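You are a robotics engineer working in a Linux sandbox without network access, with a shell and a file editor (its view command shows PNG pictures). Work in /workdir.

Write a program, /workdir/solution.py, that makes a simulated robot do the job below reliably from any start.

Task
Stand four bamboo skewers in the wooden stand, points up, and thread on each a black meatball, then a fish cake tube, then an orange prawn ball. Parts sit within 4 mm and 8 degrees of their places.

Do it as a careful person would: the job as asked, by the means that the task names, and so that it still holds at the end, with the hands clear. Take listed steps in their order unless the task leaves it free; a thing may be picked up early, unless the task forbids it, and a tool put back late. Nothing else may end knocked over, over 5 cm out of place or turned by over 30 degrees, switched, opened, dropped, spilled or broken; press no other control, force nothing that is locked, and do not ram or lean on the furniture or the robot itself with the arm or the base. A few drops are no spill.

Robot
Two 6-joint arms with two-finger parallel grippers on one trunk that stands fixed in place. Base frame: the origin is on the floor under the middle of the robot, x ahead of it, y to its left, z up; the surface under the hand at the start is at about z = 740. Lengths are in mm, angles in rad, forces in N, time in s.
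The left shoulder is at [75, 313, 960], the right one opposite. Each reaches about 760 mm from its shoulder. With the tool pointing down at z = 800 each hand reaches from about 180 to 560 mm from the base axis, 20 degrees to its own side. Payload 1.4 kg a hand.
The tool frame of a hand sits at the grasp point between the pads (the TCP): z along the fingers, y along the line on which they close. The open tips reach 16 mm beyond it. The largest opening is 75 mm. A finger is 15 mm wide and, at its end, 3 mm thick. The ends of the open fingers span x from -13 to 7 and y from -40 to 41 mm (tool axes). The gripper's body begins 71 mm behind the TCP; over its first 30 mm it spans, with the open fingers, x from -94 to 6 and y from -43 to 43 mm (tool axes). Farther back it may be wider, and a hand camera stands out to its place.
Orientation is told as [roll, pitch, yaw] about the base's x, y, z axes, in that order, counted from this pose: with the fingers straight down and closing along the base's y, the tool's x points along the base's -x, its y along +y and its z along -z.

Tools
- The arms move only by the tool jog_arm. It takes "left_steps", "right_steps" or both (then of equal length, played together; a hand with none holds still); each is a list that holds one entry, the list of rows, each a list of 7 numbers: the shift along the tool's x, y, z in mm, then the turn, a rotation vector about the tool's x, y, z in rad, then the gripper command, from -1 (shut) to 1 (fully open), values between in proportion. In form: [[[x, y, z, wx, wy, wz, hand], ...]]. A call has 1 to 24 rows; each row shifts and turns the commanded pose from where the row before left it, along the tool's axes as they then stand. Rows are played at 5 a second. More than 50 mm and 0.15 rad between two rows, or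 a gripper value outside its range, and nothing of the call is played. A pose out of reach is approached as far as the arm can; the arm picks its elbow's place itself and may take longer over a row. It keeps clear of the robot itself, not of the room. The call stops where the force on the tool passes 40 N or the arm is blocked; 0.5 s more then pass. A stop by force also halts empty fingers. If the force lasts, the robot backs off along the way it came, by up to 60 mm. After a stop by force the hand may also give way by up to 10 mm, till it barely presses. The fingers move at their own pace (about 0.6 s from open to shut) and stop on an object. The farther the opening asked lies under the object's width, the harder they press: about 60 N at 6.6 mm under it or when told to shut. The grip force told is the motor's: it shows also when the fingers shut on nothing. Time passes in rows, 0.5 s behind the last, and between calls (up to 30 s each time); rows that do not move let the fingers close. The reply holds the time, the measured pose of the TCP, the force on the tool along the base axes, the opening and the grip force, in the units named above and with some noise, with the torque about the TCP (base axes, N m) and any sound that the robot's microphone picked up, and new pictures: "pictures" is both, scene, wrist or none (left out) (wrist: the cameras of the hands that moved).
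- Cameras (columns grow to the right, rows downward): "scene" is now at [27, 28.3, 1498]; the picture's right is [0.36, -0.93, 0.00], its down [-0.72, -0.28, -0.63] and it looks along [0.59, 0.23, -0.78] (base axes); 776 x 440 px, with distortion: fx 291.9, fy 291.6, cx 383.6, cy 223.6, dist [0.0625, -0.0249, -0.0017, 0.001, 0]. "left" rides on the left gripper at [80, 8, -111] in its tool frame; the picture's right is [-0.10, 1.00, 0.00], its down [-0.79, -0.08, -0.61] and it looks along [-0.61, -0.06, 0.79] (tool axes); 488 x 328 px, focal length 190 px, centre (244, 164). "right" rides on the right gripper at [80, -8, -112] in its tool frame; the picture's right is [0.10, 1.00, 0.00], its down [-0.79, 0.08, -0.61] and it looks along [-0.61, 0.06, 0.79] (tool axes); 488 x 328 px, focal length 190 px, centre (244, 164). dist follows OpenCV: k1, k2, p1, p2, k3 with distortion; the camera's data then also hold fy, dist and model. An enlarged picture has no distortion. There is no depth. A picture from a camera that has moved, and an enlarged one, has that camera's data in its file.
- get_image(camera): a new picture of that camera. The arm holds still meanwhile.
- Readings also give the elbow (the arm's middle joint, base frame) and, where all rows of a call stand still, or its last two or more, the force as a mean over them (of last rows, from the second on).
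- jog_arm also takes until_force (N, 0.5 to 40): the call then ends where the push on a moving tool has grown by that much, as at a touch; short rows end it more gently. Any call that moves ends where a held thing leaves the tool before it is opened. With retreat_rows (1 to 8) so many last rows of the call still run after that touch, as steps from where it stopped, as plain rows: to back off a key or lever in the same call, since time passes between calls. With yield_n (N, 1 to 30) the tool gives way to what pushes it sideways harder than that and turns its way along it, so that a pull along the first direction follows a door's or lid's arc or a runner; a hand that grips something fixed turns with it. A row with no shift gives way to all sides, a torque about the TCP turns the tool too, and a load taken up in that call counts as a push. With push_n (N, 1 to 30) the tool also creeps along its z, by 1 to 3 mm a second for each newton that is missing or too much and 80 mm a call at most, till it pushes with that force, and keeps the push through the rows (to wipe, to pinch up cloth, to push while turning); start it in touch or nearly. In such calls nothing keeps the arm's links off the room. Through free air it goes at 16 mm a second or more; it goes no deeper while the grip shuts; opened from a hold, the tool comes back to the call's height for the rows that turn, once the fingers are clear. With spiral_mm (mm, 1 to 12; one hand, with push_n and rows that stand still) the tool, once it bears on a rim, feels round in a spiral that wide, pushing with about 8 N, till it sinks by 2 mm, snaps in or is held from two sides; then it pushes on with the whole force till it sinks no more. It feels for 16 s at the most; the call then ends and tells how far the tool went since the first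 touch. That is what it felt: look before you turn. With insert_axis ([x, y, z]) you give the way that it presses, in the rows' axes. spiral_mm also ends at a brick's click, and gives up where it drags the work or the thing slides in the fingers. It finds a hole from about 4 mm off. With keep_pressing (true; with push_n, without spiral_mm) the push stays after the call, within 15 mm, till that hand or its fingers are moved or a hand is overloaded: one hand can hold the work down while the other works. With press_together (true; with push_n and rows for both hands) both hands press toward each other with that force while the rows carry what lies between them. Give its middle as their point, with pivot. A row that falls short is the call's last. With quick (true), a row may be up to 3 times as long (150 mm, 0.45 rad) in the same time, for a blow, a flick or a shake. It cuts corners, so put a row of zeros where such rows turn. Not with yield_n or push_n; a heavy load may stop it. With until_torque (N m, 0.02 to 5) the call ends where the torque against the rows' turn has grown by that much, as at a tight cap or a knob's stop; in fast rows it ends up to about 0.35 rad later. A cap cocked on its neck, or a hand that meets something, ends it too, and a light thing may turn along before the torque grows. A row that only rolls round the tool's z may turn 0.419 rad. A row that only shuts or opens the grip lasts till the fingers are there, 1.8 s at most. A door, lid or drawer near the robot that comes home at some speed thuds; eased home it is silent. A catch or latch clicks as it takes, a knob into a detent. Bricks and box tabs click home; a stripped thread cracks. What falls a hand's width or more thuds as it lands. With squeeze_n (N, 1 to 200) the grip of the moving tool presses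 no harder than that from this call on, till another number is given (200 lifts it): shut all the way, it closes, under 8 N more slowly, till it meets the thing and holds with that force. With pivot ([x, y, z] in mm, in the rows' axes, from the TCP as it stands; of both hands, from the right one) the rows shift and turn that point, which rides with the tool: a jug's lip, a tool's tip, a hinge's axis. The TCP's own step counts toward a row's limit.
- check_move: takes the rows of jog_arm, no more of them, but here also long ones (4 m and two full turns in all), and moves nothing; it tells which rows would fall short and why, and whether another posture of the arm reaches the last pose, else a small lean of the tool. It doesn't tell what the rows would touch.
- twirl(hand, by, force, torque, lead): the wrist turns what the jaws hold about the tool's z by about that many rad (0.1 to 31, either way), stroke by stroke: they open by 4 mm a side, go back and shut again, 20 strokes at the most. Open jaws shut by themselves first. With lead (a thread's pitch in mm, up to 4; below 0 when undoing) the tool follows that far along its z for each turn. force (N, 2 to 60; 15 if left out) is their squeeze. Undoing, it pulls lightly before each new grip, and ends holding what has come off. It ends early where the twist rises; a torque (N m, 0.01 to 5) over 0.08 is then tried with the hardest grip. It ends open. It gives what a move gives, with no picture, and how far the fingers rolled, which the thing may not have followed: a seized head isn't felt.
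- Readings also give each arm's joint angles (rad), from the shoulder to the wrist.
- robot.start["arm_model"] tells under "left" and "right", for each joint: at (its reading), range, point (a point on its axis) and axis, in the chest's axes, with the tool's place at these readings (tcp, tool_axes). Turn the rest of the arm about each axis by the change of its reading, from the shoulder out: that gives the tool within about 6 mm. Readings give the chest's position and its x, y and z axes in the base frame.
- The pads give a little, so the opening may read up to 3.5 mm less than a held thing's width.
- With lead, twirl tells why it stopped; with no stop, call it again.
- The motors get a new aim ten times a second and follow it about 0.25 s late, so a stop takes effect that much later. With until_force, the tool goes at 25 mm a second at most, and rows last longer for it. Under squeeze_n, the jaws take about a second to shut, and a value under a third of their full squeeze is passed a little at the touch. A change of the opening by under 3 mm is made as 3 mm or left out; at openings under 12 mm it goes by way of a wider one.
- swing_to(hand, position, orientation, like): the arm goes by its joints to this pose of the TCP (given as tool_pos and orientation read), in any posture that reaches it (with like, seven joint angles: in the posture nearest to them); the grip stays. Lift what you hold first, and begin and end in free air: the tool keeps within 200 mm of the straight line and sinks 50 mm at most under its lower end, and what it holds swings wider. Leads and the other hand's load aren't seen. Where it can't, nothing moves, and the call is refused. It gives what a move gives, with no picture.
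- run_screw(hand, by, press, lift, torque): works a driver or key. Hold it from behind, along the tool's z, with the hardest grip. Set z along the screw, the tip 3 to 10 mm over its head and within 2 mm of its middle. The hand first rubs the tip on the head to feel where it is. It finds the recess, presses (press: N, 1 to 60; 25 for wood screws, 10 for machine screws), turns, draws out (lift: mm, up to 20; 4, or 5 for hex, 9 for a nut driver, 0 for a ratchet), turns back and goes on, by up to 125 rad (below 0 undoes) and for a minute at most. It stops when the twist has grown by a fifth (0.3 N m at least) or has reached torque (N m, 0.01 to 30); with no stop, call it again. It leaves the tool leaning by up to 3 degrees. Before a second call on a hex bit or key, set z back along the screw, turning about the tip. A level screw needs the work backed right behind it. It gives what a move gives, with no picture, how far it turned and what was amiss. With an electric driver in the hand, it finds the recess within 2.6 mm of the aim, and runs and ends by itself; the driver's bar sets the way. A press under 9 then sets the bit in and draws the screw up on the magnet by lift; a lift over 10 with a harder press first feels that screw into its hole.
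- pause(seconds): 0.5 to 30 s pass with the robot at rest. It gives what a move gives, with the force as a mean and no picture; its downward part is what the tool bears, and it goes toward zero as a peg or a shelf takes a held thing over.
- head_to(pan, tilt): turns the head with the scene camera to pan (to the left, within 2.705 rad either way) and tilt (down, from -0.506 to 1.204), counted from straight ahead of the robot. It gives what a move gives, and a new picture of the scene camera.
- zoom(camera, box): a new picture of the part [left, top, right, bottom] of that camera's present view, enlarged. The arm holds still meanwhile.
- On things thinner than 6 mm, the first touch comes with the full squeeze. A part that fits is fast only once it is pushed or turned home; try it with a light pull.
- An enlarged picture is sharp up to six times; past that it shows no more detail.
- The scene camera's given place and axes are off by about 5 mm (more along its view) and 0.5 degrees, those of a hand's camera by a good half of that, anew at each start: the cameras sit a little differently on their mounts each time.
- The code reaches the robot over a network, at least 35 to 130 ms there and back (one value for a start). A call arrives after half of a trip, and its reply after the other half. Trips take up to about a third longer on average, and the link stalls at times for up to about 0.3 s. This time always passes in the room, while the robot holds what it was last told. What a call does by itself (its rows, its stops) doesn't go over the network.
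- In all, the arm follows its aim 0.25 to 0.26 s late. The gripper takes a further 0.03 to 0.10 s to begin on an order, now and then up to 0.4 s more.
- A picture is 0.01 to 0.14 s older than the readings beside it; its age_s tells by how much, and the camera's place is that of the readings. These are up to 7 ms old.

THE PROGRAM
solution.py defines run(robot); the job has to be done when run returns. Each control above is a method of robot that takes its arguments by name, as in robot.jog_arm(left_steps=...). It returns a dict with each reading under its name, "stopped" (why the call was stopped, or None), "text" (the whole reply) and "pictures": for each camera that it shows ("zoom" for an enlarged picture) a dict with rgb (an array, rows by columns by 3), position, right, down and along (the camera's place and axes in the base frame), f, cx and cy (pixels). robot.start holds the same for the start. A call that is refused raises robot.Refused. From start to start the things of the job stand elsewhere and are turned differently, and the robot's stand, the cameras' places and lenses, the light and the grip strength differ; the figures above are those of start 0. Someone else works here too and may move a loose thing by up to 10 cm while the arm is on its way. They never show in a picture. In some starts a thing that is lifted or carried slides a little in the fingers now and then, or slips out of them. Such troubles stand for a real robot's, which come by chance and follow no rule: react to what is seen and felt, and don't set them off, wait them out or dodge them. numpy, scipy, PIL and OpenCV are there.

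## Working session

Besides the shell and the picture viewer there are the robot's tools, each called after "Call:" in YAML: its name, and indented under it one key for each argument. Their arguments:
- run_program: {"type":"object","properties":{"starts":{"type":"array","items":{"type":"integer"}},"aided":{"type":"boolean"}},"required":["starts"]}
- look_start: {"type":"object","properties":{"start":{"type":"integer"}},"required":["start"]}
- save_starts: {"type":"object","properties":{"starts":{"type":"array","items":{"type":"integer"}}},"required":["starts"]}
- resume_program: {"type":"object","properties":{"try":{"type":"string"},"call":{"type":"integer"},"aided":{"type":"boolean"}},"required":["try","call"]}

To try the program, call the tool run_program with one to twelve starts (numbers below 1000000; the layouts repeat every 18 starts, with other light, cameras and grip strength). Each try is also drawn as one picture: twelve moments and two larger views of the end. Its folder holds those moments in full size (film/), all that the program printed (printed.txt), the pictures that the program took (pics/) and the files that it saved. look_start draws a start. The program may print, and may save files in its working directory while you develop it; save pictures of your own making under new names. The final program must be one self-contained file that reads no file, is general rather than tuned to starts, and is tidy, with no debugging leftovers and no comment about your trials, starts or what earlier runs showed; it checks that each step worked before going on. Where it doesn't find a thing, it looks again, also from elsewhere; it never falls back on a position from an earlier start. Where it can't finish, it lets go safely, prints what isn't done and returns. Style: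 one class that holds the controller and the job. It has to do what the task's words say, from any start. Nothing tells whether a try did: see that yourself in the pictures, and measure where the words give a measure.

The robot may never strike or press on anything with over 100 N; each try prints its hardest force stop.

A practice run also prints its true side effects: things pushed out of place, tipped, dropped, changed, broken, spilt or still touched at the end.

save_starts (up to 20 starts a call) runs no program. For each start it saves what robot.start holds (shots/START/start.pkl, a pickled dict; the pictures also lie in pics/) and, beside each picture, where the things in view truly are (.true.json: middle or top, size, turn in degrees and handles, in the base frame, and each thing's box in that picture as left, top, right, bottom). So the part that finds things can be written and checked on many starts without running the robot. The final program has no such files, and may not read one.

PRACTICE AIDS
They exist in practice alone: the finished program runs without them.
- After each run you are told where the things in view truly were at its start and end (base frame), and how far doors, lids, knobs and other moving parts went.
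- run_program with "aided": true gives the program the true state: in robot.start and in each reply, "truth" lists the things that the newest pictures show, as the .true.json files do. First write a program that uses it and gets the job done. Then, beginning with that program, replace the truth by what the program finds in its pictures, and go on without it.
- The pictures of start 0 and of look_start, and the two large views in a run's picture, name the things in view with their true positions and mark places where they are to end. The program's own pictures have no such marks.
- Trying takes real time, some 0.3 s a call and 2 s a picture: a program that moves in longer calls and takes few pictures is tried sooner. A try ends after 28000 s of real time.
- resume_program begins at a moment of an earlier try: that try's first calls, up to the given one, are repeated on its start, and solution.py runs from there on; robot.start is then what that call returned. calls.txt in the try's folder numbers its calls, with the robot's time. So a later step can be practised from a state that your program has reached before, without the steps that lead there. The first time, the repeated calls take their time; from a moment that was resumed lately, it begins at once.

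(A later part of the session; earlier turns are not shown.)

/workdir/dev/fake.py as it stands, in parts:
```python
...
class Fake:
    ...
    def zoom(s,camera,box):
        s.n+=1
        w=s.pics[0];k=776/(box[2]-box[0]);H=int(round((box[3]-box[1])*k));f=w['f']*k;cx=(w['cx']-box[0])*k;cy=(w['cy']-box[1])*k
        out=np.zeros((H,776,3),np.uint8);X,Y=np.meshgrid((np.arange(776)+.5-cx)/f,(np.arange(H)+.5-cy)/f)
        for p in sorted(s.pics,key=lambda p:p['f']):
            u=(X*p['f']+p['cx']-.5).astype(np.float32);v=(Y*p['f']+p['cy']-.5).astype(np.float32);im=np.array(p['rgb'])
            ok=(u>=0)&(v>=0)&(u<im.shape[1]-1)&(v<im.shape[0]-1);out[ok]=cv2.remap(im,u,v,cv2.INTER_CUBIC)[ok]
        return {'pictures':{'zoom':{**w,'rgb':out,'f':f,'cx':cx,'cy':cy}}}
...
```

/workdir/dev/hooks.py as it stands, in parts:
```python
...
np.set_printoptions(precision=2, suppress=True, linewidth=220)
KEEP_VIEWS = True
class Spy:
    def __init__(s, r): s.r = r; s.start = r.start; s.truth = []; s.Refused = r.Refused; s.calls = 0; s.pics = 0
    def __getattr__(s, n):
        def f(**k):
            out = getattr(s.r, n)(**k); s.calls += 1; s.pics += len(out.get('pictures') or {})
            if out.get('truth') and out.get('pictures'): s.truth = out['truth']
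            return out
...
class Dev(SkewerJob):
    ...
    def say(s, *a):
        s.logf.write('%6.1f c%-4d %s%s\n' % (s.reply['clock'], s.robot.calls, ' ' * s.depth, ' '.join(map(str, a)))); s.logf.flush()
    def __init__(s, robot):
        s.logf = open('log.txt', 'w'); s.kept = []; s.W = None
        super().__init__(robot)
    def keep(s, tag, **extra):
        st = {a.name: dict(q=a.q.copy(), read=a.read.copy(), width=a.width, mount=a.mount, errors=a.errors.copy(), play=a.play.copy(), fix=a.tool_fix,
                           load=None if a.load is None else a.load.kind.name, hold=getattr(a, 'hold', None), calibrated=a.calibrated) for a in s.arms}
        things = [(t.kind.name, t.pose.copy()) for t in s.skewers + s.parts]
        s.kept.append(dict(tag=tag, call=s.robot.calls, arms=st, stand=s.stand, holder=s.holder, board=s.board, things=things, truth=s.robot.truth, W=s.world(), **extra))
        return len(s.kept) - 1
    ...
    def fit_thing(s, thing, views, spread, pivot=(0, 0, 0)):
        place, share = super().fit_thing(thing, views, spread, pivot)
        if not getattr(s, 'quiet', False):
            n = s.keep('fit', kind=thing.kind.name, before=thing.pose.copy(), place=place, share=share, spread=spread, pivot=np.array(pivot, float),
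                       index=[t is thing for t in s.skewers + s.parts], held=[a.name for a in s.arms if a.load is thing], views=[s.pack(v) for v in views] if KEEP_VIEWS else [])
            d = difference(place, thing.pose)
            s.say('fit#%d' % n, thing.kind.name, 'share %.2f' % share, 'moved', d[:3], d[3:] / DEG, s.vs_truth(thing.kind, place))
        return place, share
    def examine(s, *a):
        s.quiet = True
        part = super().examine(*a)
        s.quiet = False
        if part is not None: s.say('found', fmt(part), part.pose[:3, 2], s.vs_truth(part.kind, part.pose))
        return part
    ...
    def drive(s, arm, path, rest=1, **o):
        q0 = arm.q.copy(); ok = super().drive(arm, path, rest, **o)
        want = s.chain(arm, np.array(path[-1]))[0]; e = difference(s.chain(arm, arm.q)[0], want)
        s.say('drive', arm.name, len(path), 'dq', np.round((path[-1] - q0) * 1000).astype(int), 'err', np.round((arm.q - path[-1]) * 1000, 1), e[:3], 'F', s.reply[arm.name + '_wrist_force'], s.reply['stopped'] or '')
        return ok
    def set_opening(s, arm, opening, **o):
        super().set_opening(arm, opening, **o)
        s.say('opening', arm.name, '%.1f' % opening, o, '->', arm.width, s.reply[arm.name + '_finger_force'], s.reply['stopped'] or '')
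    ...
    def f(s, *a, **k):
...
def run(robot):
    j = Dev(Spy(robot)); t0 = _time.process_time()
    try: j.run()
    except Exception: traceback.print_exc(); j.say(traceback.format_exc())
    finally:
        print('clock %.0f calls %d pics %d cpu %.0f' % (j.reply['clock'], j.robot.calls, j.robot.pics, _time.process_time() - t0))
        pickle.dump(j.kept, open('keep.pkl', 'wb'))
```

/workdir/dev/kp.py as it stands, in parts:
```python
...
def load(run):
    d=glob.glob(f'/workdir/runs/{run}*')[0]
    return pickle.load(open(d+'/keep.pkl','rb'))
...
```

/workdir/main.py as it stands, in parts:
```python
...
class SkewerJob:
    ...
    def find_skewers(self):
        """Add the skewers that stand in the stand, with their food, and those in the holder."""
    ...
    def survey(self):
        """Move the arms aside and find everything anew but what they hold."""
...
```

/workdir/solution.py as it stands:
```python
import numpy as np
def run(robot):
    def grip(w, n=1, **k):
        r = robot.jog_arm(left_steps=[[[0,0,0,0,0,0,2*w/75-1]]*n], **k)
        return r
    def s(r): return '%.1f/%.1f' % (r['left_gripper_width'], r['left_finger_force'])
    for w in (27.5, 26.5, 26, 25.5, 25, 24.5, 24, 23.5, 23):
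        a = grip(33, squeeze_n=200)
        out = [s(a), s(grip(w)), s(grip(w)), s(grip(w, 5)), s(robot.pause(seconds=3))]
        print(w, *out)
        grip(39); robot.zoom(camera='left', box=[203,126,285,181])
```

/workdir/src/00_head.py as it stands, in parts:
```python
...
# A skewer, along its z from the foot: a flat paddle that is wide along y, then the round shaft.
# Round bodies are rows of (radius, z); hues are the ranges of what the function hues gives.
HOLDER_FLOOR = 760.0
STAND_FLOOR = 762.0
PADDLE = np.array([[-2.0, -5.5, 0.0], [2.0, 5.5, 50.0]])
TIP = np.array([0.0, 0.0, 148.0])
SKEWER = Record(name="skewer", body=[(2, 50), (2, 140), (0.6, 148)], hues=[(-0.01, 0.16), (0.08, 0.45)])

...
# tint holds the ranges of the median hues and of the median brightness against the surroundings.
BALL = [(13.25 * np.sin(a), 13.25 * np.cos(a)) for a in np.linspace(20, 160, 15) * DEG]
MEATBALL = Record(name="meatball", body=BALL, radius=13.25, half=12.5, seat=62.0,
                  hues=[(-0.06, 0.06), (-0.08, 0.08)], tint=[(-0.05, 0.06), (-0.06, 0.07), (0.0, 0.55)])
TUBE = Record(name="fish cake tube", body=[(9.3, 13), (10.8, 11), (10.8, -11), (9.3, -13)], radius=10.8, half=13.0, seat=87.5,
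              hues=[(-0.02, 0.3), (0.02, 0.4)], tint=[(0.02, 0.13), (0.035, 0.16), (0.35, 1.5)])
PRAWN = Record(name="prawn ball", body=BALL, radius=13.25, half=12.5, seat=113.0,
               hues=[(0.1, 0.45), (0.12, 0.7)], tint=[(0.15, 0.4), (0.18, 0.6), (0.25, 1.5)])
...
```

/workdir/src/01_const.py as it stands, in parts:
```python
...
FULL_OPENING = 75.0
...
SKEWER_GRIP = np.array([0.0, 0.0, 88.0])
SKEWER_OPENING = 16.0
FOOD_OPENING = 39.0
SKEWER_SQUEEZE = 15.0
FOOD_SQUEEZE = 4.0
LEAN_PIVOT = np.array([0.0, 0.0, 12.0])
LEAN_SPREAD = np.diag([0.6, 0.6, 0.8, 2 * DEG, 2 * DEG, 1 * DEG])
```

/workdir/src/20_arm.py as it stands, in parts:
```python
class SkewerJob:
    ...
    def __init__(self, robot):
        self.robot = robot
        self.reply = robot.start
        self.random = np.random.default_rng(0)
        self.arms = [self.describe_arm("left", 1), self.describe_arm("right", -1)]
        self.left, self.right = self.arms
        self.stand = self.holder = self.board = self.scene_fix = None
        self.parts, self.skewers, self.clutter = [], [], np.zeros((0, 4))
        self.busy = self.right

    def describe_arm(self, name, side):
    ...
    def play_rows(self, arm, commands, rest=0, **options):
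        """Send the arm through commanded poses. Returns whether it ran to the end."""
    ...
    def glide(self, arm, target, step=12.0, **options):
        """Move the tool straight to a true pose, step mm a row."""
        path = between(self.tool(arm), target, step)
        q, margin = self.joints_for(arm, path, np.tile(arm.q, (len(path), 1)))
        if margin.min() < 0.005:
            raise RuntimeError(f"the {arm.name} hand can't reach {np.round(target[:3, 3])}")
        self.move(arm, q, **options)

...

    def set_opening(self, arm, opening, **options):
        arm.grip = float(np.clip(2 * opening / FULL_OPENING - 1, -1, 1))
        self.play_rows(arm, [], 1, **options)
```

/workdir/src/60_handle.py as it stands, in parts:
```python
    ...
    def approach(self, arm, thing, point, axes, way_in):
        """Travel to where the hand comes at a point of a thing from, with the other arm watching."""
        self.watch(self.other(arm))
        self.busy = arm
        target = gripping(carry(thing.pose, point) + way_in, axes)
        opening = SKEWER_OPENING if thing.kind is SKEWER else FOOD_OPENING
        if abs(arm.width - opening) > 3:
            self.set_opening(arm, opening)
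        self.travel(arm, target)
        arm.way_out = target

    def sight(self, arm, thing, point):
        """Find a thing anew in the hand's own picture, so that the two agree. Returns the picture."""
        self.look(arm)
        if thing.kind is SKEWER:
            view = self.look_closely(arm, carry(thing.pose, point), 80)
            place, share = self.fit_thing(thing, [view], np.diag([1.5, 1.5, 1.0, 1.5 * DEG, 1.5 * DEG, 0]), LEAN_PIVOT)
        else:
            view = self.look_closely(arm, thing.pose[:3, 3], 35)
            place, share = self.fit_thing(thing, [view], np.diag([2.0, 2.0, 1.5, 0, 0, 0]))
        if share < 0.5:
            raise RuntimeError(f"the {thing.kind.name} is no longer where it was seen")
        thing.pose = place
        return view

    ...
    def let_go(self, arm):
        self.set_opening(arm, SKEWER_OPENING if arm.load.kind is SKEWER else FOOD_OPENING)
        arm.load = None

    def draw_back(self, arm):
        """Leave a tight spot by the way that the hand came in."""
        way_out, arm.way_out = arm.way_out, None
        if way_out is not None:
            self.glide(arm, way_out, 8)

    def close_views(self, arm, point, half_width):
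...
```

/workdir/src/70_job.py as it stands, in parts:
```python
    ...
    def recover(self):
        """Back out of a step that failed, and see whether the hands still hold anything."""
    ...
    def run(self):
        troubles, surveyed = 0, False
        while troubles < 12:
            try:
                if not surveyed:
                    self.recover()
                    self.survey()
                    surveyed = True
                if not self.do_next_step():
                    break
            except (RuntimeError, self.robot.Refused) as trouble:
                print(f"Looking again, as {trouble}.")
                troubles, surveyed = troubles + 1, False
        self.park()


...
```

View /tmp/m.png

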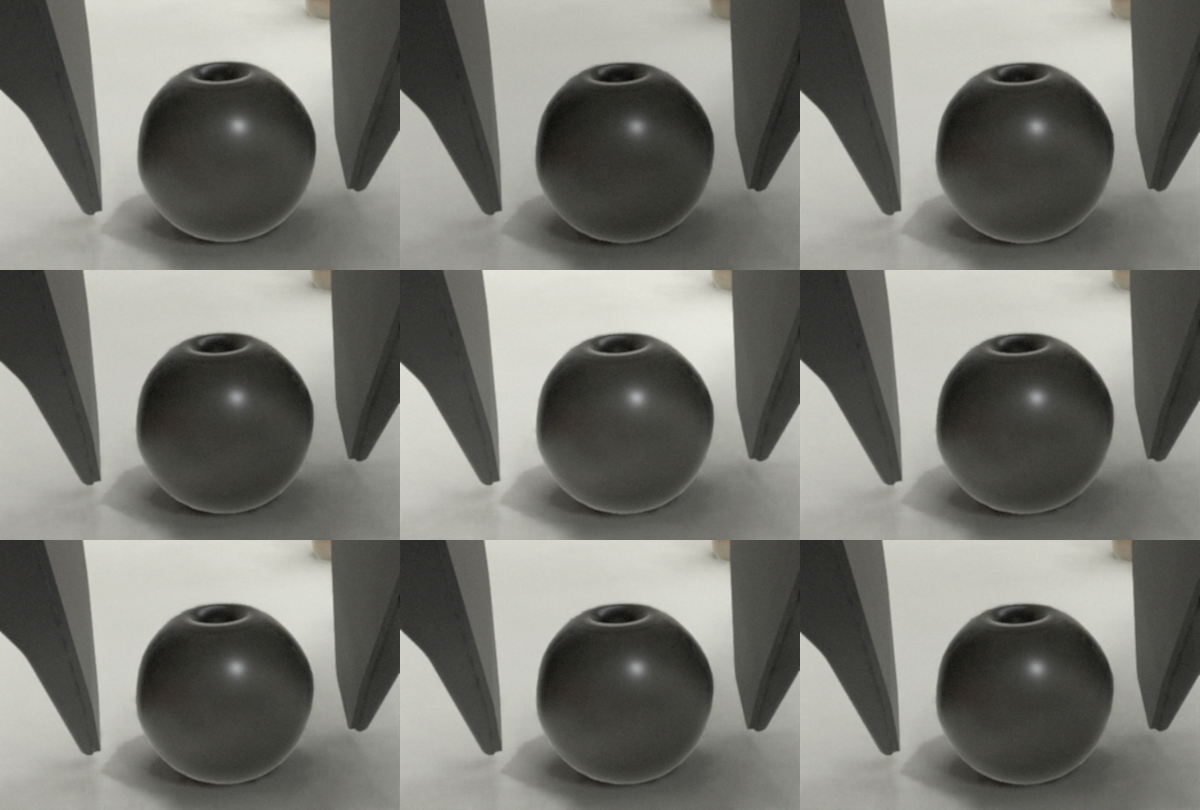

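```bash
cd /workdir; python3 - <<'E'
p='src/60_handle.py'; s=open(p).read()
s=s.replace('''        if thing.kind is SKEWER:
            self.set_opening(arm, 0, squeeze_n=SKEWER_SQUEEZE)
        else:
            self.set_opening(arm, 2 * thing.kind.radius - 4.5, squeeze_n=FOOD_SQUEEZE)
''','''        self.set_opening(arm, thing.kind.grip)
''')
s=s.replace('''        way_out, arm.way_out = arm.way_out, None
        if way_out is not None:
            self.glide(arm, way_out, 8)
''','''        if arm.way_out is not None:
            self.glide(arm, arm.way_out, 8)
        arm.way_out = None
''')
s=s.replace('''        opening = SKEWER_OPENING if thing.kind is SKEWER else FOOD_OPENING
        if abs(arm.width - opening) > 3:
            self.set_opening(arm, opening)
''','''        if abs(arm.width - thing.kind.opening) > 3:
            self.set_opening(arm, thing.kind.opening)
''')
s=s.replace("self.set_opening(arm, SKEWER_OPENING if arm.load.kind is SKEWER else FOOD_OPENING)","self.set_opening(arm, arm.load.kind.opening)")
s=s.replace("SKEWER_OPENING","SKEWER.opening")
open(p,'w').write(s)
p='src/01_const.py'; s=open(p).read()
s=s.replace("SKEWER_OPENING = 16.0\nFOOD_OPENING = 39.0\nSKEWER_SQUEEZE = 15.0\nFOOD_SQUEEZE = 4.0\n","")
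open(p,'w').write(s)
p='src/00_head.py'; s=open(p).read()
s=s.replace('''SKEWER = Record(name="skewer", body=[(2, 50), (2, 140), (0.6, 148)], hues=[(-0.01, 0.16), (0.08, 0.45)])''',
'''SKEWER = Record(name="skewer", body=[(2, 50), (2, 140), (0.6, 148)], opening=16.0, grip=0.6,
                hues=[(-0.01, 0.16), (0.08, 0.45)])''')
s=s.replace('''BALL = [''','''FOOD_OPENING = 39.0
BALL = [''')
s=s.replace("seat=62.0,","seat=62.0, opening=FOOD_OPENING, grip=24.0,")
s=s.replace('''body=[(9.3, 13), (10.8, 11), (10.8, -11), (9.3, -13)], radius=10.8, half=13.0, seat=87.5,''','''body=[(9.3, 13), (10.8, 11), (10.8, -11), (9.3, -13)],
              radius=10.8, half=13.0, seat=87.5, opening=FOOD_OPENING, grip=19.3,''')
s=s.replace("seat=113.0,","seat=113.0, opening=FOOD_OPENING, grip=24.5,")
s=s.replace("# Round bodies are rows of (radius, z); hues are the ranges of what the function hues gives.\n","# Round bodies are rows of (radius, z); hues are the ranges of what the function hues gives.\n# The fingers come at a thing with its opening and close to its grip, which is too wide to dent the food.\n")
open(p,'w').write(s)
p='src/20_arm.py'; s=open(p).read()
s=s.replace('''    def set_opening(self, arm, opening, **options):
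        arm.grip = float(np.clip(2 * opening / FULL_OPENING - 1, -1, 1))
        self.play_rows(arm, [], 1, **options)
''','''    def set_opening(self, arm, opening):
        arm.grip = float(np.clip(2 * opening / FULL_OPENING - 1, -1, 1))
        self.play_rows(arm, [], 1)
''')
open(p,'w').write(s)

p='dev/hooks.py'; s=open(p).read()
s=s.replace("KEEP_VIEWS = True\n","KEEP_VIEWS = True\nRESUME = None\nimport io\nCONSTS = dict(SKEWER=SKEWER, MEATBALL=MEATBALL, TUBE=TUBE, PRAWN=PRAWN)\n")
s=s.replace('''    def keep(s, tag''','''    def snapshot(s):
        job = s
        class P(pickle.Pickler):
            def persistent_id(self, o):
                for n, c in CONSTS.items():
                    if o is c: return n
                if isinstance(o, np.ndarray) and o.ndim == 3 and o.size > 100000:
                    if id(o) not in job.images: job.images[id(o)] = (len(job.packs), o); job.packs.append(cv2.imencode('.png', np.clip(o, 0, 255).astype(np.uint8))[1])
                    used.add(id(o)); return job.images[id(o)][0]
        used = set(); f = io.BytesIO()
        P(f).dump({k: v for k, v in vars(s).items() if k not in ('robot', 'logf', 'kept', 'images', 'packs', 'snaps', 'reply')})
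        s.images = {k: v for k, v in s.images.items() if k in used}
        s.snaps[s.robot.calls] = f.getvalue()
    def restore(s, run, call):
        snaps, packs = pickle.load(open('/workdir/runs/%s/snaps.pkl' % run, 'rb'))
        class U(pickle.Unpickler):
            def persistent_load(self, n): return CONSTS[n] if isinstance(n, str) else cv2.imdecode(packs[n], cv2.IMREAD_UNCHANGED).astype(np.float32)
        vars(s).update(U(io.BytesIO(snaps[call])).load()); s.robot.calls = call
    def do_next_step(s):
        s.snapshot(); s.say('STEP'); return super().do_next_step()
    def keep(s, tag''')
s=s.replace('''        super().__init__(robot)
''','''        s.images, s.packs, s.snaps = {}, [], {}
        if RESUME:
            s.robot, s.reply = robot, robot.start; s.restore(*RESUME)
        else: super().__init__(robot)
''')
s=s.replace("        pickle.dump(j.kept, open('keep.pkl', 'wb'))\n","        pickle.dump(j.kept, open('keep.pkl', 'wb')); pickle.dump((j.snaps, j.packs), open('snaps.pkl', 'wb'))\n")
s=s.replace("super().set_opening(arm, opening, **o)","super().set_opening(arm, opening)")
s=s.replace("        if not getattr(s, 'quiet', False):","        if not getattr(s, 'quiet', False) and (share > 0.3 or s.depth < 1 or not getattr(s, 'surveying', False)):")
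s=s.replace('''    def examine(s, *a):''','''    def find_skewers(s):
        s.surveying = True; super().find_skewers(); s.surveying = False
    def examine(s, *a):''')
s=s.replace("'F', s.reply[arm.name + '_wrist_force'],","'F', s.reply[arm.name + '_wrist_force'], 'w', arm.width, s.reply[arm.name + '_finger_force'],")
open(p,'w').write(s)
p='src/70_job.py'; s=open(p).read()
s=s.replace('''        troubles, surveyed = 0, False
        while troubles < 12:
            try:
                if not surveyed:
                    self.recover()
                    self.survey()
                    surveyed = True
''','''        troubles = 0
        while troubles < 6:
            try:
                if not self.surveyed:
                    self.recover()
                    self.survey()
                    self.surveyed = True
''').replace("troubles, surveyed = troubles + 1, False","troubles, self.surveyed = troubles + 1, False")
open(p,'w').write(s)
p='src/20_arm.py'; s=open(p).read()
s=s.replace("        self.busy = self.right\n","        self.busy, self.surveyed = self.right, False\n")
open(p,'w').write(s)
E
cat > dev/curve.py <<'E'
_so = Dev.set_opening
def _curve(s, arm, opening):
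    for kind in (TUBE, PRAWN):
        if opening == kind.grip and kind.name not in _done:
            _done.append(kind.name); out = []
            for d in (-0.5, 0.5, 1.0, 1.5, 2.0, 2.5, 3.0):
                _so(s, arm, 2 * kind.radius + 6); _so(s, arm, 2 * kind.radius - d)
                f0 = s.reply[arm.name + '_finger_force']; s.play_rows(arm, [], 4)
                out.append('%.1f:%.1f/%.1f/%.1f' % (2 * kind.radius - d, arm.width, f0, s.reply[arm.name + '_finger_force']))
                if f0 > 5: break
            print(kind.name, *out); _so(s, arm, 2 * kind.radius + 6)
    _so(s, arm, opening)
_done = []
Dev.set_opening = _curve
E
dev/build.sh dev/hooks.py dev/curve.py
```

```text
(no output)
```

Call:
run_program:
  starts: [6,16]
  aided: true

```text
start 6: the program ran to its end; ended at 918 s after 655 calls; force stops 0; side effects: sk cake1 broken; picture: runs/011_start6/film.png
truly, at the start (base frame, mm): bamboo skewer middle [662.0, -120.0, 834.0], turned -90.0 degrees; pierced meatball middle [416.0, 274.0, 762.0], turned 7.0 degrees; fish cake tube middle [684.0, 121.0, 763.0], turned -120.0 degrees; pierced prawn ball middle [400.0, -142.0, 762.0], turned 157.0 degrees; bamboo skewer middle [662.0, -160.0, 834.0], turned -90.0 degrees; pierced meatball middle [532.0, 392.0, 762.0], turned -157.0 degrees; fish cake tube middle [549.0, 293.0, 763.0], turned -68.0 degrees; pierced prawn ball middle [348.0, 69.0, 752.0], turned 29.0 degrees; bamboo skewer middle [662.0, -200.0, 834.0], turned -90.0 degrees; pierced meatball middle [417.0, 329.0, 762.0], turned -162.0 degrees; fish cake tube middle [700.0, 39.0, 763.0], turned -96.0 degrees; pierced prawn ball middle [348.0, -187.0, 752.0], turned 17.0 degrees; bamboo skewer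 middle [662.0, -240.0, 834.0], turned -90.0 degrees; pierced meatball middle [338.0, 245.0, 752.0], turned -160.0 degrees; fish cake tube middle [689.0, 289.0, 763.0], turned -40.0 degrees; pierced prawn ball middle [463.0, -162.0, 762.0], turned 153.0 degrees
truly, at the end (base frame, mm): bamboo skewer middle [477.0, -15.0, 836.0], turned -94.0 degrees; pierced meatball middle [473.0, 35.0, 824.0], turned 3.0 degrees; fish cake tube middle [476.0, 85.0, 849.0], turned -108.0 degrees; pierced prawn ball middle [400.0, -142.0, 762.0], turned 158.0 degrees; bamboo skewer middle [473.0, 35.0, 836.0], turned -90.0 degrees; pierced meatball middle [477.0, 134.0, 824.0], turned 166.0 degrees; fish cake tube middle [549.0, 295.0, 763.0], turned -73.0 degrees; pierced prawn ball middle [348.0, 69.0, 752.0], turned 29.0 degrees; bamboo skewer middle [478.0, 84.0, 836.0], turned -91.0 degrees; pierced meatball middle [479.0, 84.0, 824.0], turned -170.0 degrees; fish cake tube middle [472.0, 35.0, 849.0], turned -92.0 degrees; pierced prawn ball middle [348.0, -187.0, 752.0], turned 17.0 degrees; bamboo skewer middle [477.0, 135.0, 836.0], turned -88.0 degrees; pierced meatball middle [477.0, -16.0, 824.0], turned 150.0 degrees; fish cake tube middle [476.0, 135.0, 849.0], turned -60.0 degrees; pierced prawn ball middle [463.0, -162.0, 762.0], turned 153.0 degrees
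fish cake tube 22.1:21.7/0.0/0.3 21.1:20.9/1.0/1.1 20.6:20.5/0.0/0.0 20.1:20.5/0.0/0.1 19.6:19.8/0.1/0.1 19.1:19.8/0.1/0.0 18.6:18.6/0.1/0.0
Looking again, as the fish cake tube doesn't show in the left hand.
Looking again, as no further fish cake tube was found.
Looking again, as no further fish cake tube was found.
Looking again, as the fish cake tube doesn't show in the left hand.
Looking again, as the fish cake tube doesn't show in the left hand.
Looking again, as no further fish cake tube was found.
clock 918 calls 655 pics 339 cpu 189

start 16: the program ran to its end; ended at 247 s after 158 calls; force stops 0; side effects: none; picture: runs/011_start16/film.png
truly, at the start (base frame, mm): bamboo skewer middle [662.0, -220.0, 834.0], turned -90.0 degrees; pierced meatball middle [337.0, 19.0, 753.0], turned -147.0 degrees; fish cake tube middle [555.0, -177.0, 763.0], turned -66.0 degrees; pierced prawn ball middle [440.0, -324.0, 762.0], turned 122.0 degrees; bamboo skewer middle [662.0, -260.0, 834.0], turned -90.0 degrees; pierced meatball middle [341.0, 63.0, 752.0], turned 85.0 degrees; fish cake tube middle [555.0, 297.0, 763.0], turned 42.0 degrees; pierced prawn ball middle [373.0, -233.0, 752.0], turned -170.0 degrees; bamboo skewer middle [662.0, -300.0, 834.0], turned -90.0 degrees; pierced meatball middle [356.0, 141.0, 752.0], turned -178.0 degrees; fish cake tube middle [613.0, -50.0, 763.0], turned -3.0 degrees; pierced prawn ball middle [329.0, -340.0, 753.0], turned 125.0 degrees; bamboo skewer middle [662.0, -340.0, 834.0], turned -90.0 degrees; pierced meatball middle [413.0, 246.0, 762.0], turned 77.0 degrees; fish cake tube middle [695.0, 222.0, 763.0], turned 136.0 degrees; pierced prawn ball middle [343.0, -130.0, 752.0],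 turned 10.0 degrees
truly, at the end (base frame, mm): 
Looking again, as the left arm was stopped: None.
Looking again, as the left arm was stopped: None.
Looking again, as the left arm was stopped: None.
Looking again, as the left arm was stopped: None.
Looking again, as the left arm was stopped: None.
Looking again, as the left arm was stopped: None.
clock 247 calls 158 pics 109 cpu 53
```

```bash
cd /workdir/runs; ls -d 01*; for d in 011*; do grep -n "RAISE\|TEXT" $d/log.txt | cut -c1-200; done
```

```text
010_start6
011_start16
011_start6
78:  83.4 c61     RAISE the left arm was stopped: None
111: 113.9 c80     RAISE the left arm was stopped: None
144: 144.4 c99     RAISE the left arm was stopped: None
177: 174.8 c118    RAISE the left arm was stopped: None
210: 205.5 c137    RAISE the left arm was stopped: None
243: 236.4 c156    RAISE the left arm was stopped: None
431: 336.9 c279    TEXT stopped in row 1 (left hand): the held thing left the tool; the commanded pose is now the measured one
493: 375.3 c310    TEXT stopped in row 1 (left hand): the held thing left the tool; the commanded pose is now the measured one
554: 411.1 c339    TEXT stopped in row 1 (left hand): the held thing left the tool; the commanded pose is now the measured one
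636: 478.0 c393   RAISE the fish cake tube doesn't show in the left hand
690: 563.6 c437    TEXT stopped in row 1 (left hand): the held thing left the tool; the commanded pose is now the measured one
814: 639.8 c500    TEXT stopped in row 1 (left hand): the held thing left the tool; the commanded pose is now the measured one
947: 790.6 c592   RAISE the fish cake tube doesn't show in the left hand
998: 826.4 c619   RAISE the fish cake tube doesn't show in the left hand
```

```bash
cd /workdir/runs; sed -n 70,82p 011_start16/log.txt | cut -c1-200; echo; sed -n 418,434p 011_start6/log.txt | cut -c1-200; echo;  sed -n 598,640p 011_start6/log.txt | cut -c1-200; grep -n "opening.* \(24.0\|19.3\|0.6\) " 011_start6/log.txt | cut -c1-100
```

```text
  72.3 c56    watch right
  72.3 c56     travel right P[ 327.8 -263.   985. ] z[ 0.41  0.58 -0.71]
  76.0 c57      drive right 10 dq [-679 -846  585   -3 -665 -941] err [  1.6 -22.7  10.3   5.6   6.5   8.7] [-4.33  0.08  1.17] F [0.8, 0.7, -1.9] w 74.9 0.0 
  76.8 c58     opening right 75.0 {} -> 74.9 0.0 
  77.5 c59     look#16 right True [-1.31 -1.87  0.63] [ 0.33 -0.03 -0.28]
  78.6 c60    opening left 39.0 {} -> 38.9 0.1 
  78.6 c60    travel left P[318.4  14.6 803.1] z[ 0.76 -0.05 -0.64]
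  83.4 c61     drive left 23 dq [ 1824   278   681 -1532   704  1059] err [-166.3 -335.1  164.4  221.1 -161.5    1.9] [-10.55  77.16  32.91] F [-1.4, 3.0, 1.4] w 38.9 0.1 
  83.4 c61     RAISE the left arm was stopped: None
  83.4 c61   recover
  83.4 c61   survey
  83.4 c61    travel left P[ 250.  470. 1000.] z[ 0.  0. -1.]
  88.2 c62     drive left 19 dq [-1662    46  -831  1304  -544 -1064] err [ -4.2 -19.4  34.4 -16.9 -15.   -4.5] [-2.42 -3.91 -3.6 ] F [-3.8, -5.2, -4.3] w 38.9 0.1 

 325.4 c271   watch right
 325.4 c271   travel left P[397.8 324.8 814.3] z[ 0.57  0.04 -0.82]
 330.3 c272    drive left 14 dq [-463 -120  747 -631   -1    3] err [ 2.1  4.2 -0.1 -5.3 -1.1 -2.5] [ 0.64 -0.73 -0.79] F [0.6, -0.4, 1.8] w 39.5 0.1 
 331.1 c273   look#88 left True [ 1.52  0.39 -0.74] [-0.12 -0.09 -0.04]
 331.1 c274   fit#89 meatball share 0.95 moved [-0.09 -0.06  0.27] [0. 0. 0.] est-true [0.3 0.6 0.5] tilt 0.0/0.0
 331.1 c274   close_on left meatball[417.8 326.2 762.5] [0.  0.  1.5] array
 331.1 c274    glide left P[412.7 325.8 772.5] z[ 0.57  0.04 -0.82]
 333.2 c275     drive left 4 dq [   4  189  -18 -168    4    2] err [ 1.2 -0.  -0.6 -1.8 -2.4  0.6] [ 0.74 -0.81  0.35] F [-5.3, -0.1, 3.0] w 39.5 0.1 
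 334.0 c276    look#90 left True [-0.66  0.38 -0.4 ] [-0.    0.07 -0.02]
 334.0 c277    fit#91 meatball share 0.95 moved [-0.3   0.14  0.03] [0. 0. 0.] est-true [-0.   0.7  0.5] tilt 0.0/0.0
 334.0 c277    settle left [-1.   0.   7.5] [417.5  326.32 763.99] [2.00,0.70,2.00]
 335.2 c278     drive left 1 dq [ 0 12  0 -9  2  0] err [ 0.7 -2.7  1.  -1.1 -2.   0.6] [ 0.38 -0.58  0.79] F [-3.8, 0.4, 2.1] w 39.5 0.0 
 335.2 c278     = True
 336.9 c279    TEXT stopped in row 1 (left hand): the held thing left the tool; the commanded pose is now the measured one
 336.9 c279    opening left 24.0 {} -> 23.6 2.9 stopped in row 1 (left hand): the held thing left the tool; the commanded pose is now the measured one
 336.9 c279   glide left P[397.8 324.8 814.3] z[ 0.57  0.04 -0.82] 8
 339.2 c280    drive left 6 dq [   1 -210   28  184    2   -1] err [ 0.5 -3.9  3.1 -6.2 -0.4 -1.1] [ 0.69 -0.13  1.04] F [2.7, 0.1, -1.9] w 23.6 3.3 

 437.6 c361   fit#130 skewer share 0.69 moved [-0.47  0.87  0.08] [-0.48  0.14  0.05] est-true [-0.3  1.5  0.1] tilt 0.5/0.0
 437.6 c361   fit#131 meatball share 0.64 moved [ 0.52 -1.21  1.69] [0. 0. 0.] est-true [0.2 1.2 1.8] tilt 0.5/0.0
 437.6 c361   = True
 437.6 c361  STEP
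 437.6 c361  fetch_food plan(left fish cake tube[549.7 289.1 762.7] 1.71) skewer[475.6 131.5 761.7]
 437.6 c361   watch right
 437.6 c361   travel left P[529.6 289.6 814.8] z[ 0.57 -0.01 -0.82]
 443.6 c362    drive left 21 dq [-581  -62  650 -638  274  397] err [ 2.   2.9 -1.1  0.8 -2.7  0.6] [-0.22 -1.41 -1.06] F [0.5, -0.4, 2.2] w 38.8 0.0 
 444.5 c363   look#132 left True [0.5  0.09 0.18] [ 0.04 -0.06 -0.07]
 444.5 c364   fit#133 fish cake tube share 0.95 moved [-1.68  0.4   0.99] [0. 0. 0.] est-true [-1.3  0.7  0.7] tilt 0.0/0.0
 444.5 c364   close_on left fish cake tube[548.  289.5 763.7] [0.  0.  1.5] array
 444.5 c364    glide left P[542.9 289.6 773.8] z[ 0.57 -0.01 -0.82]
 446.5 c365     drive left 4 dq [ -1 134 -39 -96   2   0] err [-0.4 -2.6  2.3 -1.6 -3.8  0.1] [-0.04 -0.46  0.71] F [-5.0, -0.7, 0.7] w 38.8 0.0 
 447.3 c366    look#134 left True [ 0.22 -0.23 -0.19] [ 0.07 -0.01  0.04]
 447.3 c367    fit#135 fish cake tube share 0.98 moved [-0.13  0.09 -0.31] [0. 0. 0.] est-true [-1.4  0.8  0.4] tilt 0.0/0.0
 447.3 c367    settle left [-1.   0.   7.5] [547.87 289.62 764.88] [2.00,0.70,2.00]
 448.5 c368     drive left 1 dq [ 0 10  0 -7  8  0] err [-1.3 -2.   0.1 -6.6 -2.7 -0.2] [1.8 0.2 1.6] F [-3.8, -0.4, 1.5] w 38.8 0.1 
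 448.5 c368     = True
 449.5 c369    opening left 27.6 {} -> 27.7 0.0 
 450.6 c370    opening left 22.1 {} -> 21.7 0.0 
 453.4 c372    opening left 27.6 {} -> 27.7 0.0 
 454.5 c373    opening left 21.1 {} -> 20.9 1.0 
 456.7 c375    opening left 27.6 {} -> 27.7 0.1 
 458.4 c376    opening left 20.6 {} -> 20.5 0.0 
 460.7 c378    opening left 27.6 {} -> 27.7 0.0 
 461.7 c379    opening left 20.1 {} -> 20.5 0.0 
 464.2 c381    opening left 27.6 {} -> 27.7 0.1 
 465.0 c382    opening left 19.6 {} -> 19.8 0.1 
 467.4 c384    opening left 27.6 {} -> 27.7 0.0 
 468.4 c385    opening left 19.1 {} -> 19.8 0.1 
 471.1 c387    opening left 27.6 {} -> 27.7 0.1 
 472.1 c388    opening left 18.6 {} -> 18.6 0.1 
 474.4 c390    opening left 27.6 {} -> 27.7 0.0 
 475.8 c391    opening left 19.3 {} -> 19.8 0.0 
 475.8 c391   glide left P[529.6 289.6 814.8] z[ 0.57 -0.01 -0.82] 8
 478.0 c392    drive left 6 dq [   2 -145   42  113   -3    0] err [ 1.6 -2.1 -0.3 -1.7 -3.2  3.5] [ 0.75 -1.46  1.22] F [5.0, 1.1, -1.4] w 19.8 0.0 
 478.0 c393   fit#136 fish cake tube share 0.22 moved [-0.57  0.07 -1.55] [-0.03 -1.34  0.01] est-true [-16.4  -0.4  42.8] tilt 1.1/0.0
 478.0 c393   fit#137 fish cake tube share 0.24 moved [-2.39  0.48 -4.86] [ 0.02  0.77 -0.  ] est-true [-18.2   0.   39.5] tilt 1.0/0.0
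 478.0 c393   RAISE the fish cake tube doesn't show in the left hand
 478.0 c393  recover
 478.0 c394   fit#138 fish cake tube share 0.24 moved [ 0.17 -0.03 -0.49] [-0.   -0.07  0.  ] est-true [-15.6  -0.5  43.9] tilt 0.3/0.0
 478.0 c394   fit#139 fish cake tube share 0.27 moved [-2.82 -0.43 -4.35] [ 0.14  6.24 -0.03] est-true [-18.6  -0.9  40. ] tilt 6.5/0.0
 478.0 c394  survey
88:  97.8 c67     opening right 0.6 {} -> 1.9 55.2 
195: 172.2 c137    opening right 0.6 {} -> 1.9 54.4 
252: 214.3 c173    opening right 0.6 {} -> 1.9 54.3 
307: 250.9 c207    opening right 0.6 {} -> 1.9 55.1 
369: 297.3 c247    opening left 24.0 {} -> 24.3 2.2 
432: 336.9 c279    opening left 24.0 {} -> 23.6 2.9 stopped in row 1 (left hand): the held thing lef
494: 375.3 c310    opening left 24.0 {} -> 23.9 2.5 stopped in row 1 (left hand): the held thing lef
555: 411.1 c339    opening left 24.0 {} -> 22.4 3.2 stopped in row 1 (left hand): the held thing lef
631: 475.8 c391    opening left 19.3 {} -> 19.8 0.0 
691: 563.6 c437    opening left 19.3 {} -> 18.2 3.1 stopped in row 1 (left hand): the held thing lef
753: 601.5 c469    opening left 19.3 {} -> 19.8 2.1 
815: 639.8 c500    opening left 19.3 {} -> 18.6 3.3 stopped in row 1 (left hand): the held thing lef
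942: 788.3 c590    opening left 19.3 {} -> 19.8 0.1 
993: 824.1 c617    opening left 19.3 {} -> 19.8 0.1 
```

```bash
cd /workdir; cat > dev/p3.py <<'E'
import numpy as np, cv2
def run(robot):
    def grip(w, n=1, dz=0, **k):
        return robot.jog_arm(left_steps=[[[0,0,dz,0,0,0,2*w/75-1]]*n], **k)
    def s(r): return '%.2f:%.1f/%.1f' % (r['clock'] - t0, r['left_gripper_width'], r['left_finger_force'])
    def width():
        im = robot.zoom(camera='left', box=[203,126,285,181])['pictures']['zoom']['rgb'][..., 1].astype(np.float32)
        m = cv2.morphologyEx((cv2.GaussianBlur(im,(0,0),1) < 0.42*np.percentile(im, 80)).astype(np.uint8), cv2.MORPH_OPEN, np.ones((9,9)))
        n, lab, st, c = cv2.connectedComponentsWithStats(m)
        k = min(range(1, n), key=lambda k: np.hypot(*(c[k] - [220, 150])))
        return 'px %d x %d' % (st[k, 2], st[k, 3])
    r = robot.check_move(left_steps=[[[0,0,1,0,0,0,0]]]); print(sorted(r)[:30])
    print(width())
    for sq, w0, w1 in ((1, 39, 0), (1, 31, 0), (2, 39, 0), (2, 31, 0), (1, 31, 24), (2, 31, 24), (3, 31, 0)):
        t0 = grip(w0)['clock']
        out = [s(grip(w1, dz=0.2, squeeze_n=sq))]
        for k in range(8):
            r = robot.get_image(camera='left') if 'left_gripper_width' not in r else robot.check_move(left_steps=[[[0,0,1,0,0,0,0]]])
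            if 'left_gripper_width' not in r: break
            out.append(s(r))
        out += [s(grip(w1, 2)), s(grip(w1, 5))]
        grip(39, dz=-0.2); grip(39, 5)
        print(sq, w0, w1, *out, width())
E
cp dev/p3.py solution.py
```

```text
(no output)
```

Call:
resume_program:
  try: "009_start6"
  call: 316

```text
start 6: the program ran to its end; ended at 444 s after 58 calls; force stops 0; side effects: none; picture: runs/012_start6/film.png
truly, at the start (base frame, mm): bamboo skewer middle [662.0, -120.0, 834.0], turned -90.0 degrees; pierced meatball middle [416.0, 274.0, 762.0], turned 7.0 degrees; fish cake tube middle [684.0, 121.0, 763.0], turned -120.0 degrees; pierced prawn ball middle [400.0, -142.0, 762.0], turned 157.0 degrees; bamboo skewer middle [662.0, -160.0, 834.0], turned -90.0 degrees; pierced meatball middle [532.0, 392.0, 762.0], turned -157.0 degrees; fish cake tube middle [549.0, 293.0, 763.0], turned -68.0 degrees; pierced prawn ball middle [348.0, 69.0, 752.0], turned 29.0 degrees; bamboo skewer middle [662.0, -200.0, 834.0], turned -90.0 degrees; pierced meatball middle [417.0, 329.0, 762.0], turned -162.0 degrees; fish cake tube middle [700.0, 39.0, 763.0], turned -96.0 degrees; pierced prawn ball middle [348.0, -187.0, 752.0], turned 17.0 degrees; bamboo skewer middle [662.0, -240.0, 834.0], turned -90.0 degrees; pierced meatball middle [338.0, 245.0, 752.0], turned -160.0 degrees; fish cake tube middle [689.0, 289.0, 763.0], turned -40.0 degrees; pierced prawn ball middle [463.0, -162.0, 762.0], turned 153.0 degrees
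truly, at the end (base frame, mm): bamboo skewer middle [477.0, -15.0, 836.0], turned -95.0 degrees; pierced meatball middle [476.0, 85.0, 824.0], turned -4.0 degrees; fish cake tube middle [684.0, 121.0, 763.0], turned -120.0 degrees; pierced prawn ball middle [400.0, -142.0, 762.0], turned 157.0 degrees; bamboo skewer middle [476.0, 35.0, 836.0], turned -92.0 degrees; pierced meatball middle [477.0, 135.0, 824.0], turned 169.0 degrees; fish cake tube middle [549.0, 293.0, 763.0], turned -67.0 degrees; pierced prawn ball middle [348.0, 69.0, 752.0], turned 29.0 degrees; bamboo skewer middle [476.0, 85.0, 836.0], turned -90.0 degrees; pierced meatball middle [418.0, 332.0, 762.0], turned -163.0 degrees; fish cake tube middle [700.0, 39.0, 763.0], turned -96.0 degrees; pierced prawn ball middle [348.0, -187.0, 752.0], turned 17.0 degrees; bamboo skewer middle [477.0, 135.0, 836.0], turned -90.0 degrees; pierced meatball middle [338.0, 245.0, 752.0], turned -160.0 degrees; fish cake tube middle [689.0, 289.0, 763.0], turned -40.0 degrees; pierced prawn ball middle [463.0, -162.0, 762.0], turned 153.0 degrees
['every row is in reach', 'pictures', 'stopped', 'text']
px 242 x 252
1 39 0 1.70:25.8/1.0 2.80:25.8/1.1 4.40:25.8/0.6 px 250 x 254
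1 31 0 1.00:25.1/1.4 2.20:25.1/0.8 3.80:25.1/1.1 px 247 x 252
2 39 0 1.60:23.2/5.6 2.80:23.2/4.3 4.40:23.2/4.0 px 247 x 251
2 31 0 0.80:25.1/7.4 1.90:22.0/6.1 3.60:22.0/6.0 px 247 x 251
1 31 24 1.00:26.2/1.0 2.10:26.2/0.4 3.70:26.2/1.1 px 246 x 251
2 31 24 1.30:24.3/2.6 2.40:24.3/2.0 4.00:24.3/2.4 px 248 x 250
3 31 0 1.00:22.8/6.2 2.20:22.4/5.0 3.80:22.4/4.4 px 248 x 250
```

```bash
cd /workdir; cat > dev/p3.py <<'E'
import numpy as np, cv2
def run(robot):
    def grip(w, n=1, dz=0, **k):
        return robot.jog_arm(left_steps=[[[0,0,dz,0,0,0,2*w/75-1]]*n], **k)
    def s(r): return '%.1f/%.1f%s' % (r['left_gripper_width'], r['left_finger_force'], '!' if r['stopped'] else '')
    W = 21.6
    robot.zoom(camera='left', box=[203,126,285,181])
    for sq, w0, w1, n in ((1, 30, 0, 8), (1.5, 30, W - 2.6, 8), (2, 27, W - 2.6, 10), (2, 39, W - 2.6, 10), (3, 30, W - 2.6, 8), (2, 30, 0, 5), (200, 39, W - 2.3, 8)):
        out = []
        for k in range(n):
            t0 = grip(w0)['clock']
            a = grip(w1, squeeze_n=sq); b = grip(w1, 3)
            out.append('%.1f:%s>%s' % (a['clock'] - t0, s(a), s(b)))
        grip(39); robot.zoom(camera='left', box=[203,126,285,181])
        print(sq, w0, w1, *out)
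E
cp dev/p3.py solution.py
```

```text
(no output)
```

Call:
resume_program:
  try: "011_start6"
  call: 368

```text
start 6: the program ran to its end; ended at 664 s after 186 calls; force stops 0; side effects: none; picture: runs/013_start6/film.png
truly, at the start (base frame, mm): bamboo skewer middle [662.0, -120.0, 834.0], turned -90.0 degrees; pierced meatball middle [416.0, 274.0, 762.0], turned 7.0 degrees; fish cake tube middle [684.0, 121.0, 763.0], turned -120.0 degrees; pierced prawn ball middle [400.0, -142.0, 762.0], turned 157.0 degrees; bamboo skewer middle [662.0, -160.0, 834.0], turned -90.0 degrees; pierced meatball middle [532.0, 392.0, 762.0], turned -157.0 degrees; fish cake tube middle [549.0, 293.0, 763.0], turned -68.0 degrees; pierced prawn ball middle [348.0, 69.0, 752.0], turned 29.0 degrees; bamboo skewer middle [662.0, -200.0, 834.0], turned -90.0 degrees; pierced meatball middle [417.0, 329.0, 762.0], turned -162.0 degrees; fish cake tube middle [700.0, 39.0, 763.0], turned -96.0 degrees; pierced prawn ball middle [348.0, -187.0, 752.0], turned 17.0 degrees; bamboo skewer middle [662.0, -240.0, 834.0], turned -90.0 degrees; pierced meatball middle [338.0, 245.0, 752.0], turned -160.0 degrees; fish cake tube middle [689.0, 289.0, 763.0], turned -40.0 degrees; pierced prawn ball middle [463.0, -162.0, 762.0], turned 153.0 degrees
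truly, at the end (base frame, mm): bamboo skewer middle [477.0, -15.0, 836.0], turned -94.0 degrees; pierced meatball middle [473.0, 35.0, 824.0], turned 3.0 degrees; fish cake tube middle [684.0, 121.0, 763.0], turned -120.0 degrees; pierced prawn ball middle [400.0, -142.0, 762.0], turned 157.0 degrees; bamboo skewer middle [473.0, 35.0, 836.0], turned -90.0 degrees; pierced meatball middle [477.0, 134.0, 824.0], turned 166.0 degrees; fish cake tube middle [550.0, 293.0, 763.0], turned -73.0 degrees; pierced prawn ball middle [348.0, 69.0, 752.0], turned 29.0 degrees; bamboo skewer middle [478.0, 85.0, 836.0], turned -91.0 degrees; pierced meatball middle [478.0, 84.0, 824.0], turned -170.0 degrees; fish cake tube middle [700.0, 39.0, 763.0], turned -96.0 degrees; pierced prawn ball middle [348.0, -187.0, 752.0], turned 17.0 degrees; bamboo skewer middle [477.0, 135.0, 836.0], turned -88.0 degrees; pierced meatball middle [477.0, -16.0, 824.0], turned 150.0 degrees; fish cake tube middle [689.0, 289.0, 763.0], turned -40.0 degrees; pierced prawn ball middle [463.0, -162.0, 762.0], turned 153.0 degrees
1 30 0 1.4:19.8/0.6>19.8/1.1 1.2:18.6/2.7>18.6/2.4 1.7:19.0/2.7>19.0/2.1 1.4:20.1/1.5>20.5/2.6 1.6:18.6/2.3>18.6/2.4 1.4:20.9/1.5>20.9/1.8 1.5:18.2/2.2>18.2/2.2 1.6:18.6/1.9>18.6/2.4
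1.5 30 19.0 1.2:20.1/3.4>20.1/2.2 1.4:18.2/2.1>18.2/2.5 1.4:20.9/1.7>20.9/1.8 1.2:20.1/2.3>20.1/2.4 1.4:20.5/2.1>20.5/2.4 1.4:20.9/1.4>20.9/0.9 1.2:18.2/2.7>18.2/2.7 1.4:20.9/2.3>20.9/2.3
2 27 19.0 1.1:19.4/3.9>19.0/1.9! 1.2:18.6/2.5>18.6/1.9 1.0:19.8/1.7>19.8/1.9 1.1:20.5/2.1>20.5/2.3 1.2:20.9/2.1>20.9/1.7 1.0:20.1/2.0>20.1/2.7 1.0:18.6/3.0>18.6/2.6 1.0:20.1/2.7>20.1/2.2 1.2:20.5/2.4>20.5/2.4 1.2:20.9/2.5>20.9/2.5
2 39 19.0 2.0:18.2/2.4>18.2/2.5 2.0:20.9/2.4>20.9/2.9 1.8:20.1/3.1>20.1/3.0 2.0:20.5/2.2>20.5/2.3 1.8:20.9/1.3>20.9/2.1 1.8:20.1/2.2>20.1/1.9 2.1:20.5/2.2>20.5/2.7 2.2:18.2/2.5>18.2/2.5 2.2:18.6/3.2!>19.0/3.7 1.8:20.1/3.0>20.1/2.8
3 30 19.0 1.2:19.8/2.9>19.4/1.3 1.2:20.1/2.2>20.1/2.0 1.4:20.5/1.9>20.5/2.8 1.2:20.1/2.9>19.4/2.8! 1.2:20.1/3.5>20.1/2.6 1.4:20.5/2.6>20.5/2.8 1.5:18.2/2.3!>18.2/2.7 1.4:20.5/2.6>20.5/2.1
2 30 0 1.5:18.2/2.4>18.2/2.3 1.4:20.5/2.3>20.5/2.4 1.6:20.1/3.0>20.1/2.5 1.5:20.5/2.1>20.5/2.9 1.4:20.9/1.3>20.9/1.5
200 39 19.3 1.0:19.4/2.9>19.4/2.5 1.0:19.8/1.8>19.8/3.4 1.2:18.2/3.2>18.2/2.5 1.1:19.8/3.3>19.4/2.3 1.2:17.9/3.9>17.9/3.0 1.0:19.4/2.9>19.4/2.2 1.2:18.2/3.1>18.2/3.4 1.1:19.4/2.6>19.4/2.1
```

```bash
cd /workdir; cat > dev/zz.py <<'E'
import cv2,glob,numpy as np,sys
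f=sorted(glob.glob('/workdir/runs/%s*/pics/*zoom.png'%sys.argv[1]))[-12:]
ims=[cv2.resize(cv2.imread(x)[::-1,::-1],(330,222)) for x in f]
ims=[np.uint8((i/255.)**.7*255) for i in ims];ims+=[ims[0]*0]*(-len(ims)%4)
cv2.imwrite('/tmp/m.png',np.vstack([np.hstack(ims[i:i+4]) for i in range(0,len(ims),4)]))
E
python3 dev/zz.py 013
```

```text
(no output)
```

View /tmp/m.png

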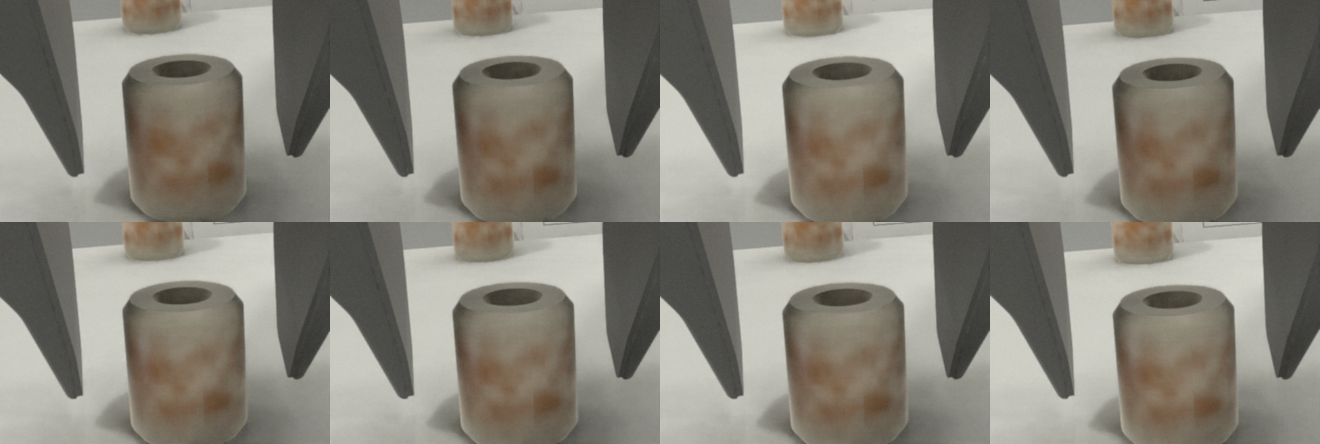

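```bash
cd /workdir; python3 dev/kp.py 011_start6 135 136 $(grep "fit#" runs/011_start6/log.txt | sed -n '/c58[0-9] /p' | sed 's/.*fit#\([0-9]*\).*/\1/') raw; sed -n 372,378p runs/011_start6/calls.txt; sed -n 1,3p runs/011_start6/calls.txt
```

```text
372 453.4 s jog_arm
373 454.5 s jog_arm
374 455.9 s jog_arm
375 456.7 s jog_arm
376 458.4 s jog_arm
377 459.9 s jog_arm
378 460.7 s jog_arm
1 4.0 s jog_arm
2 8.4 s jog_arm
3 9.7 s head_to
```

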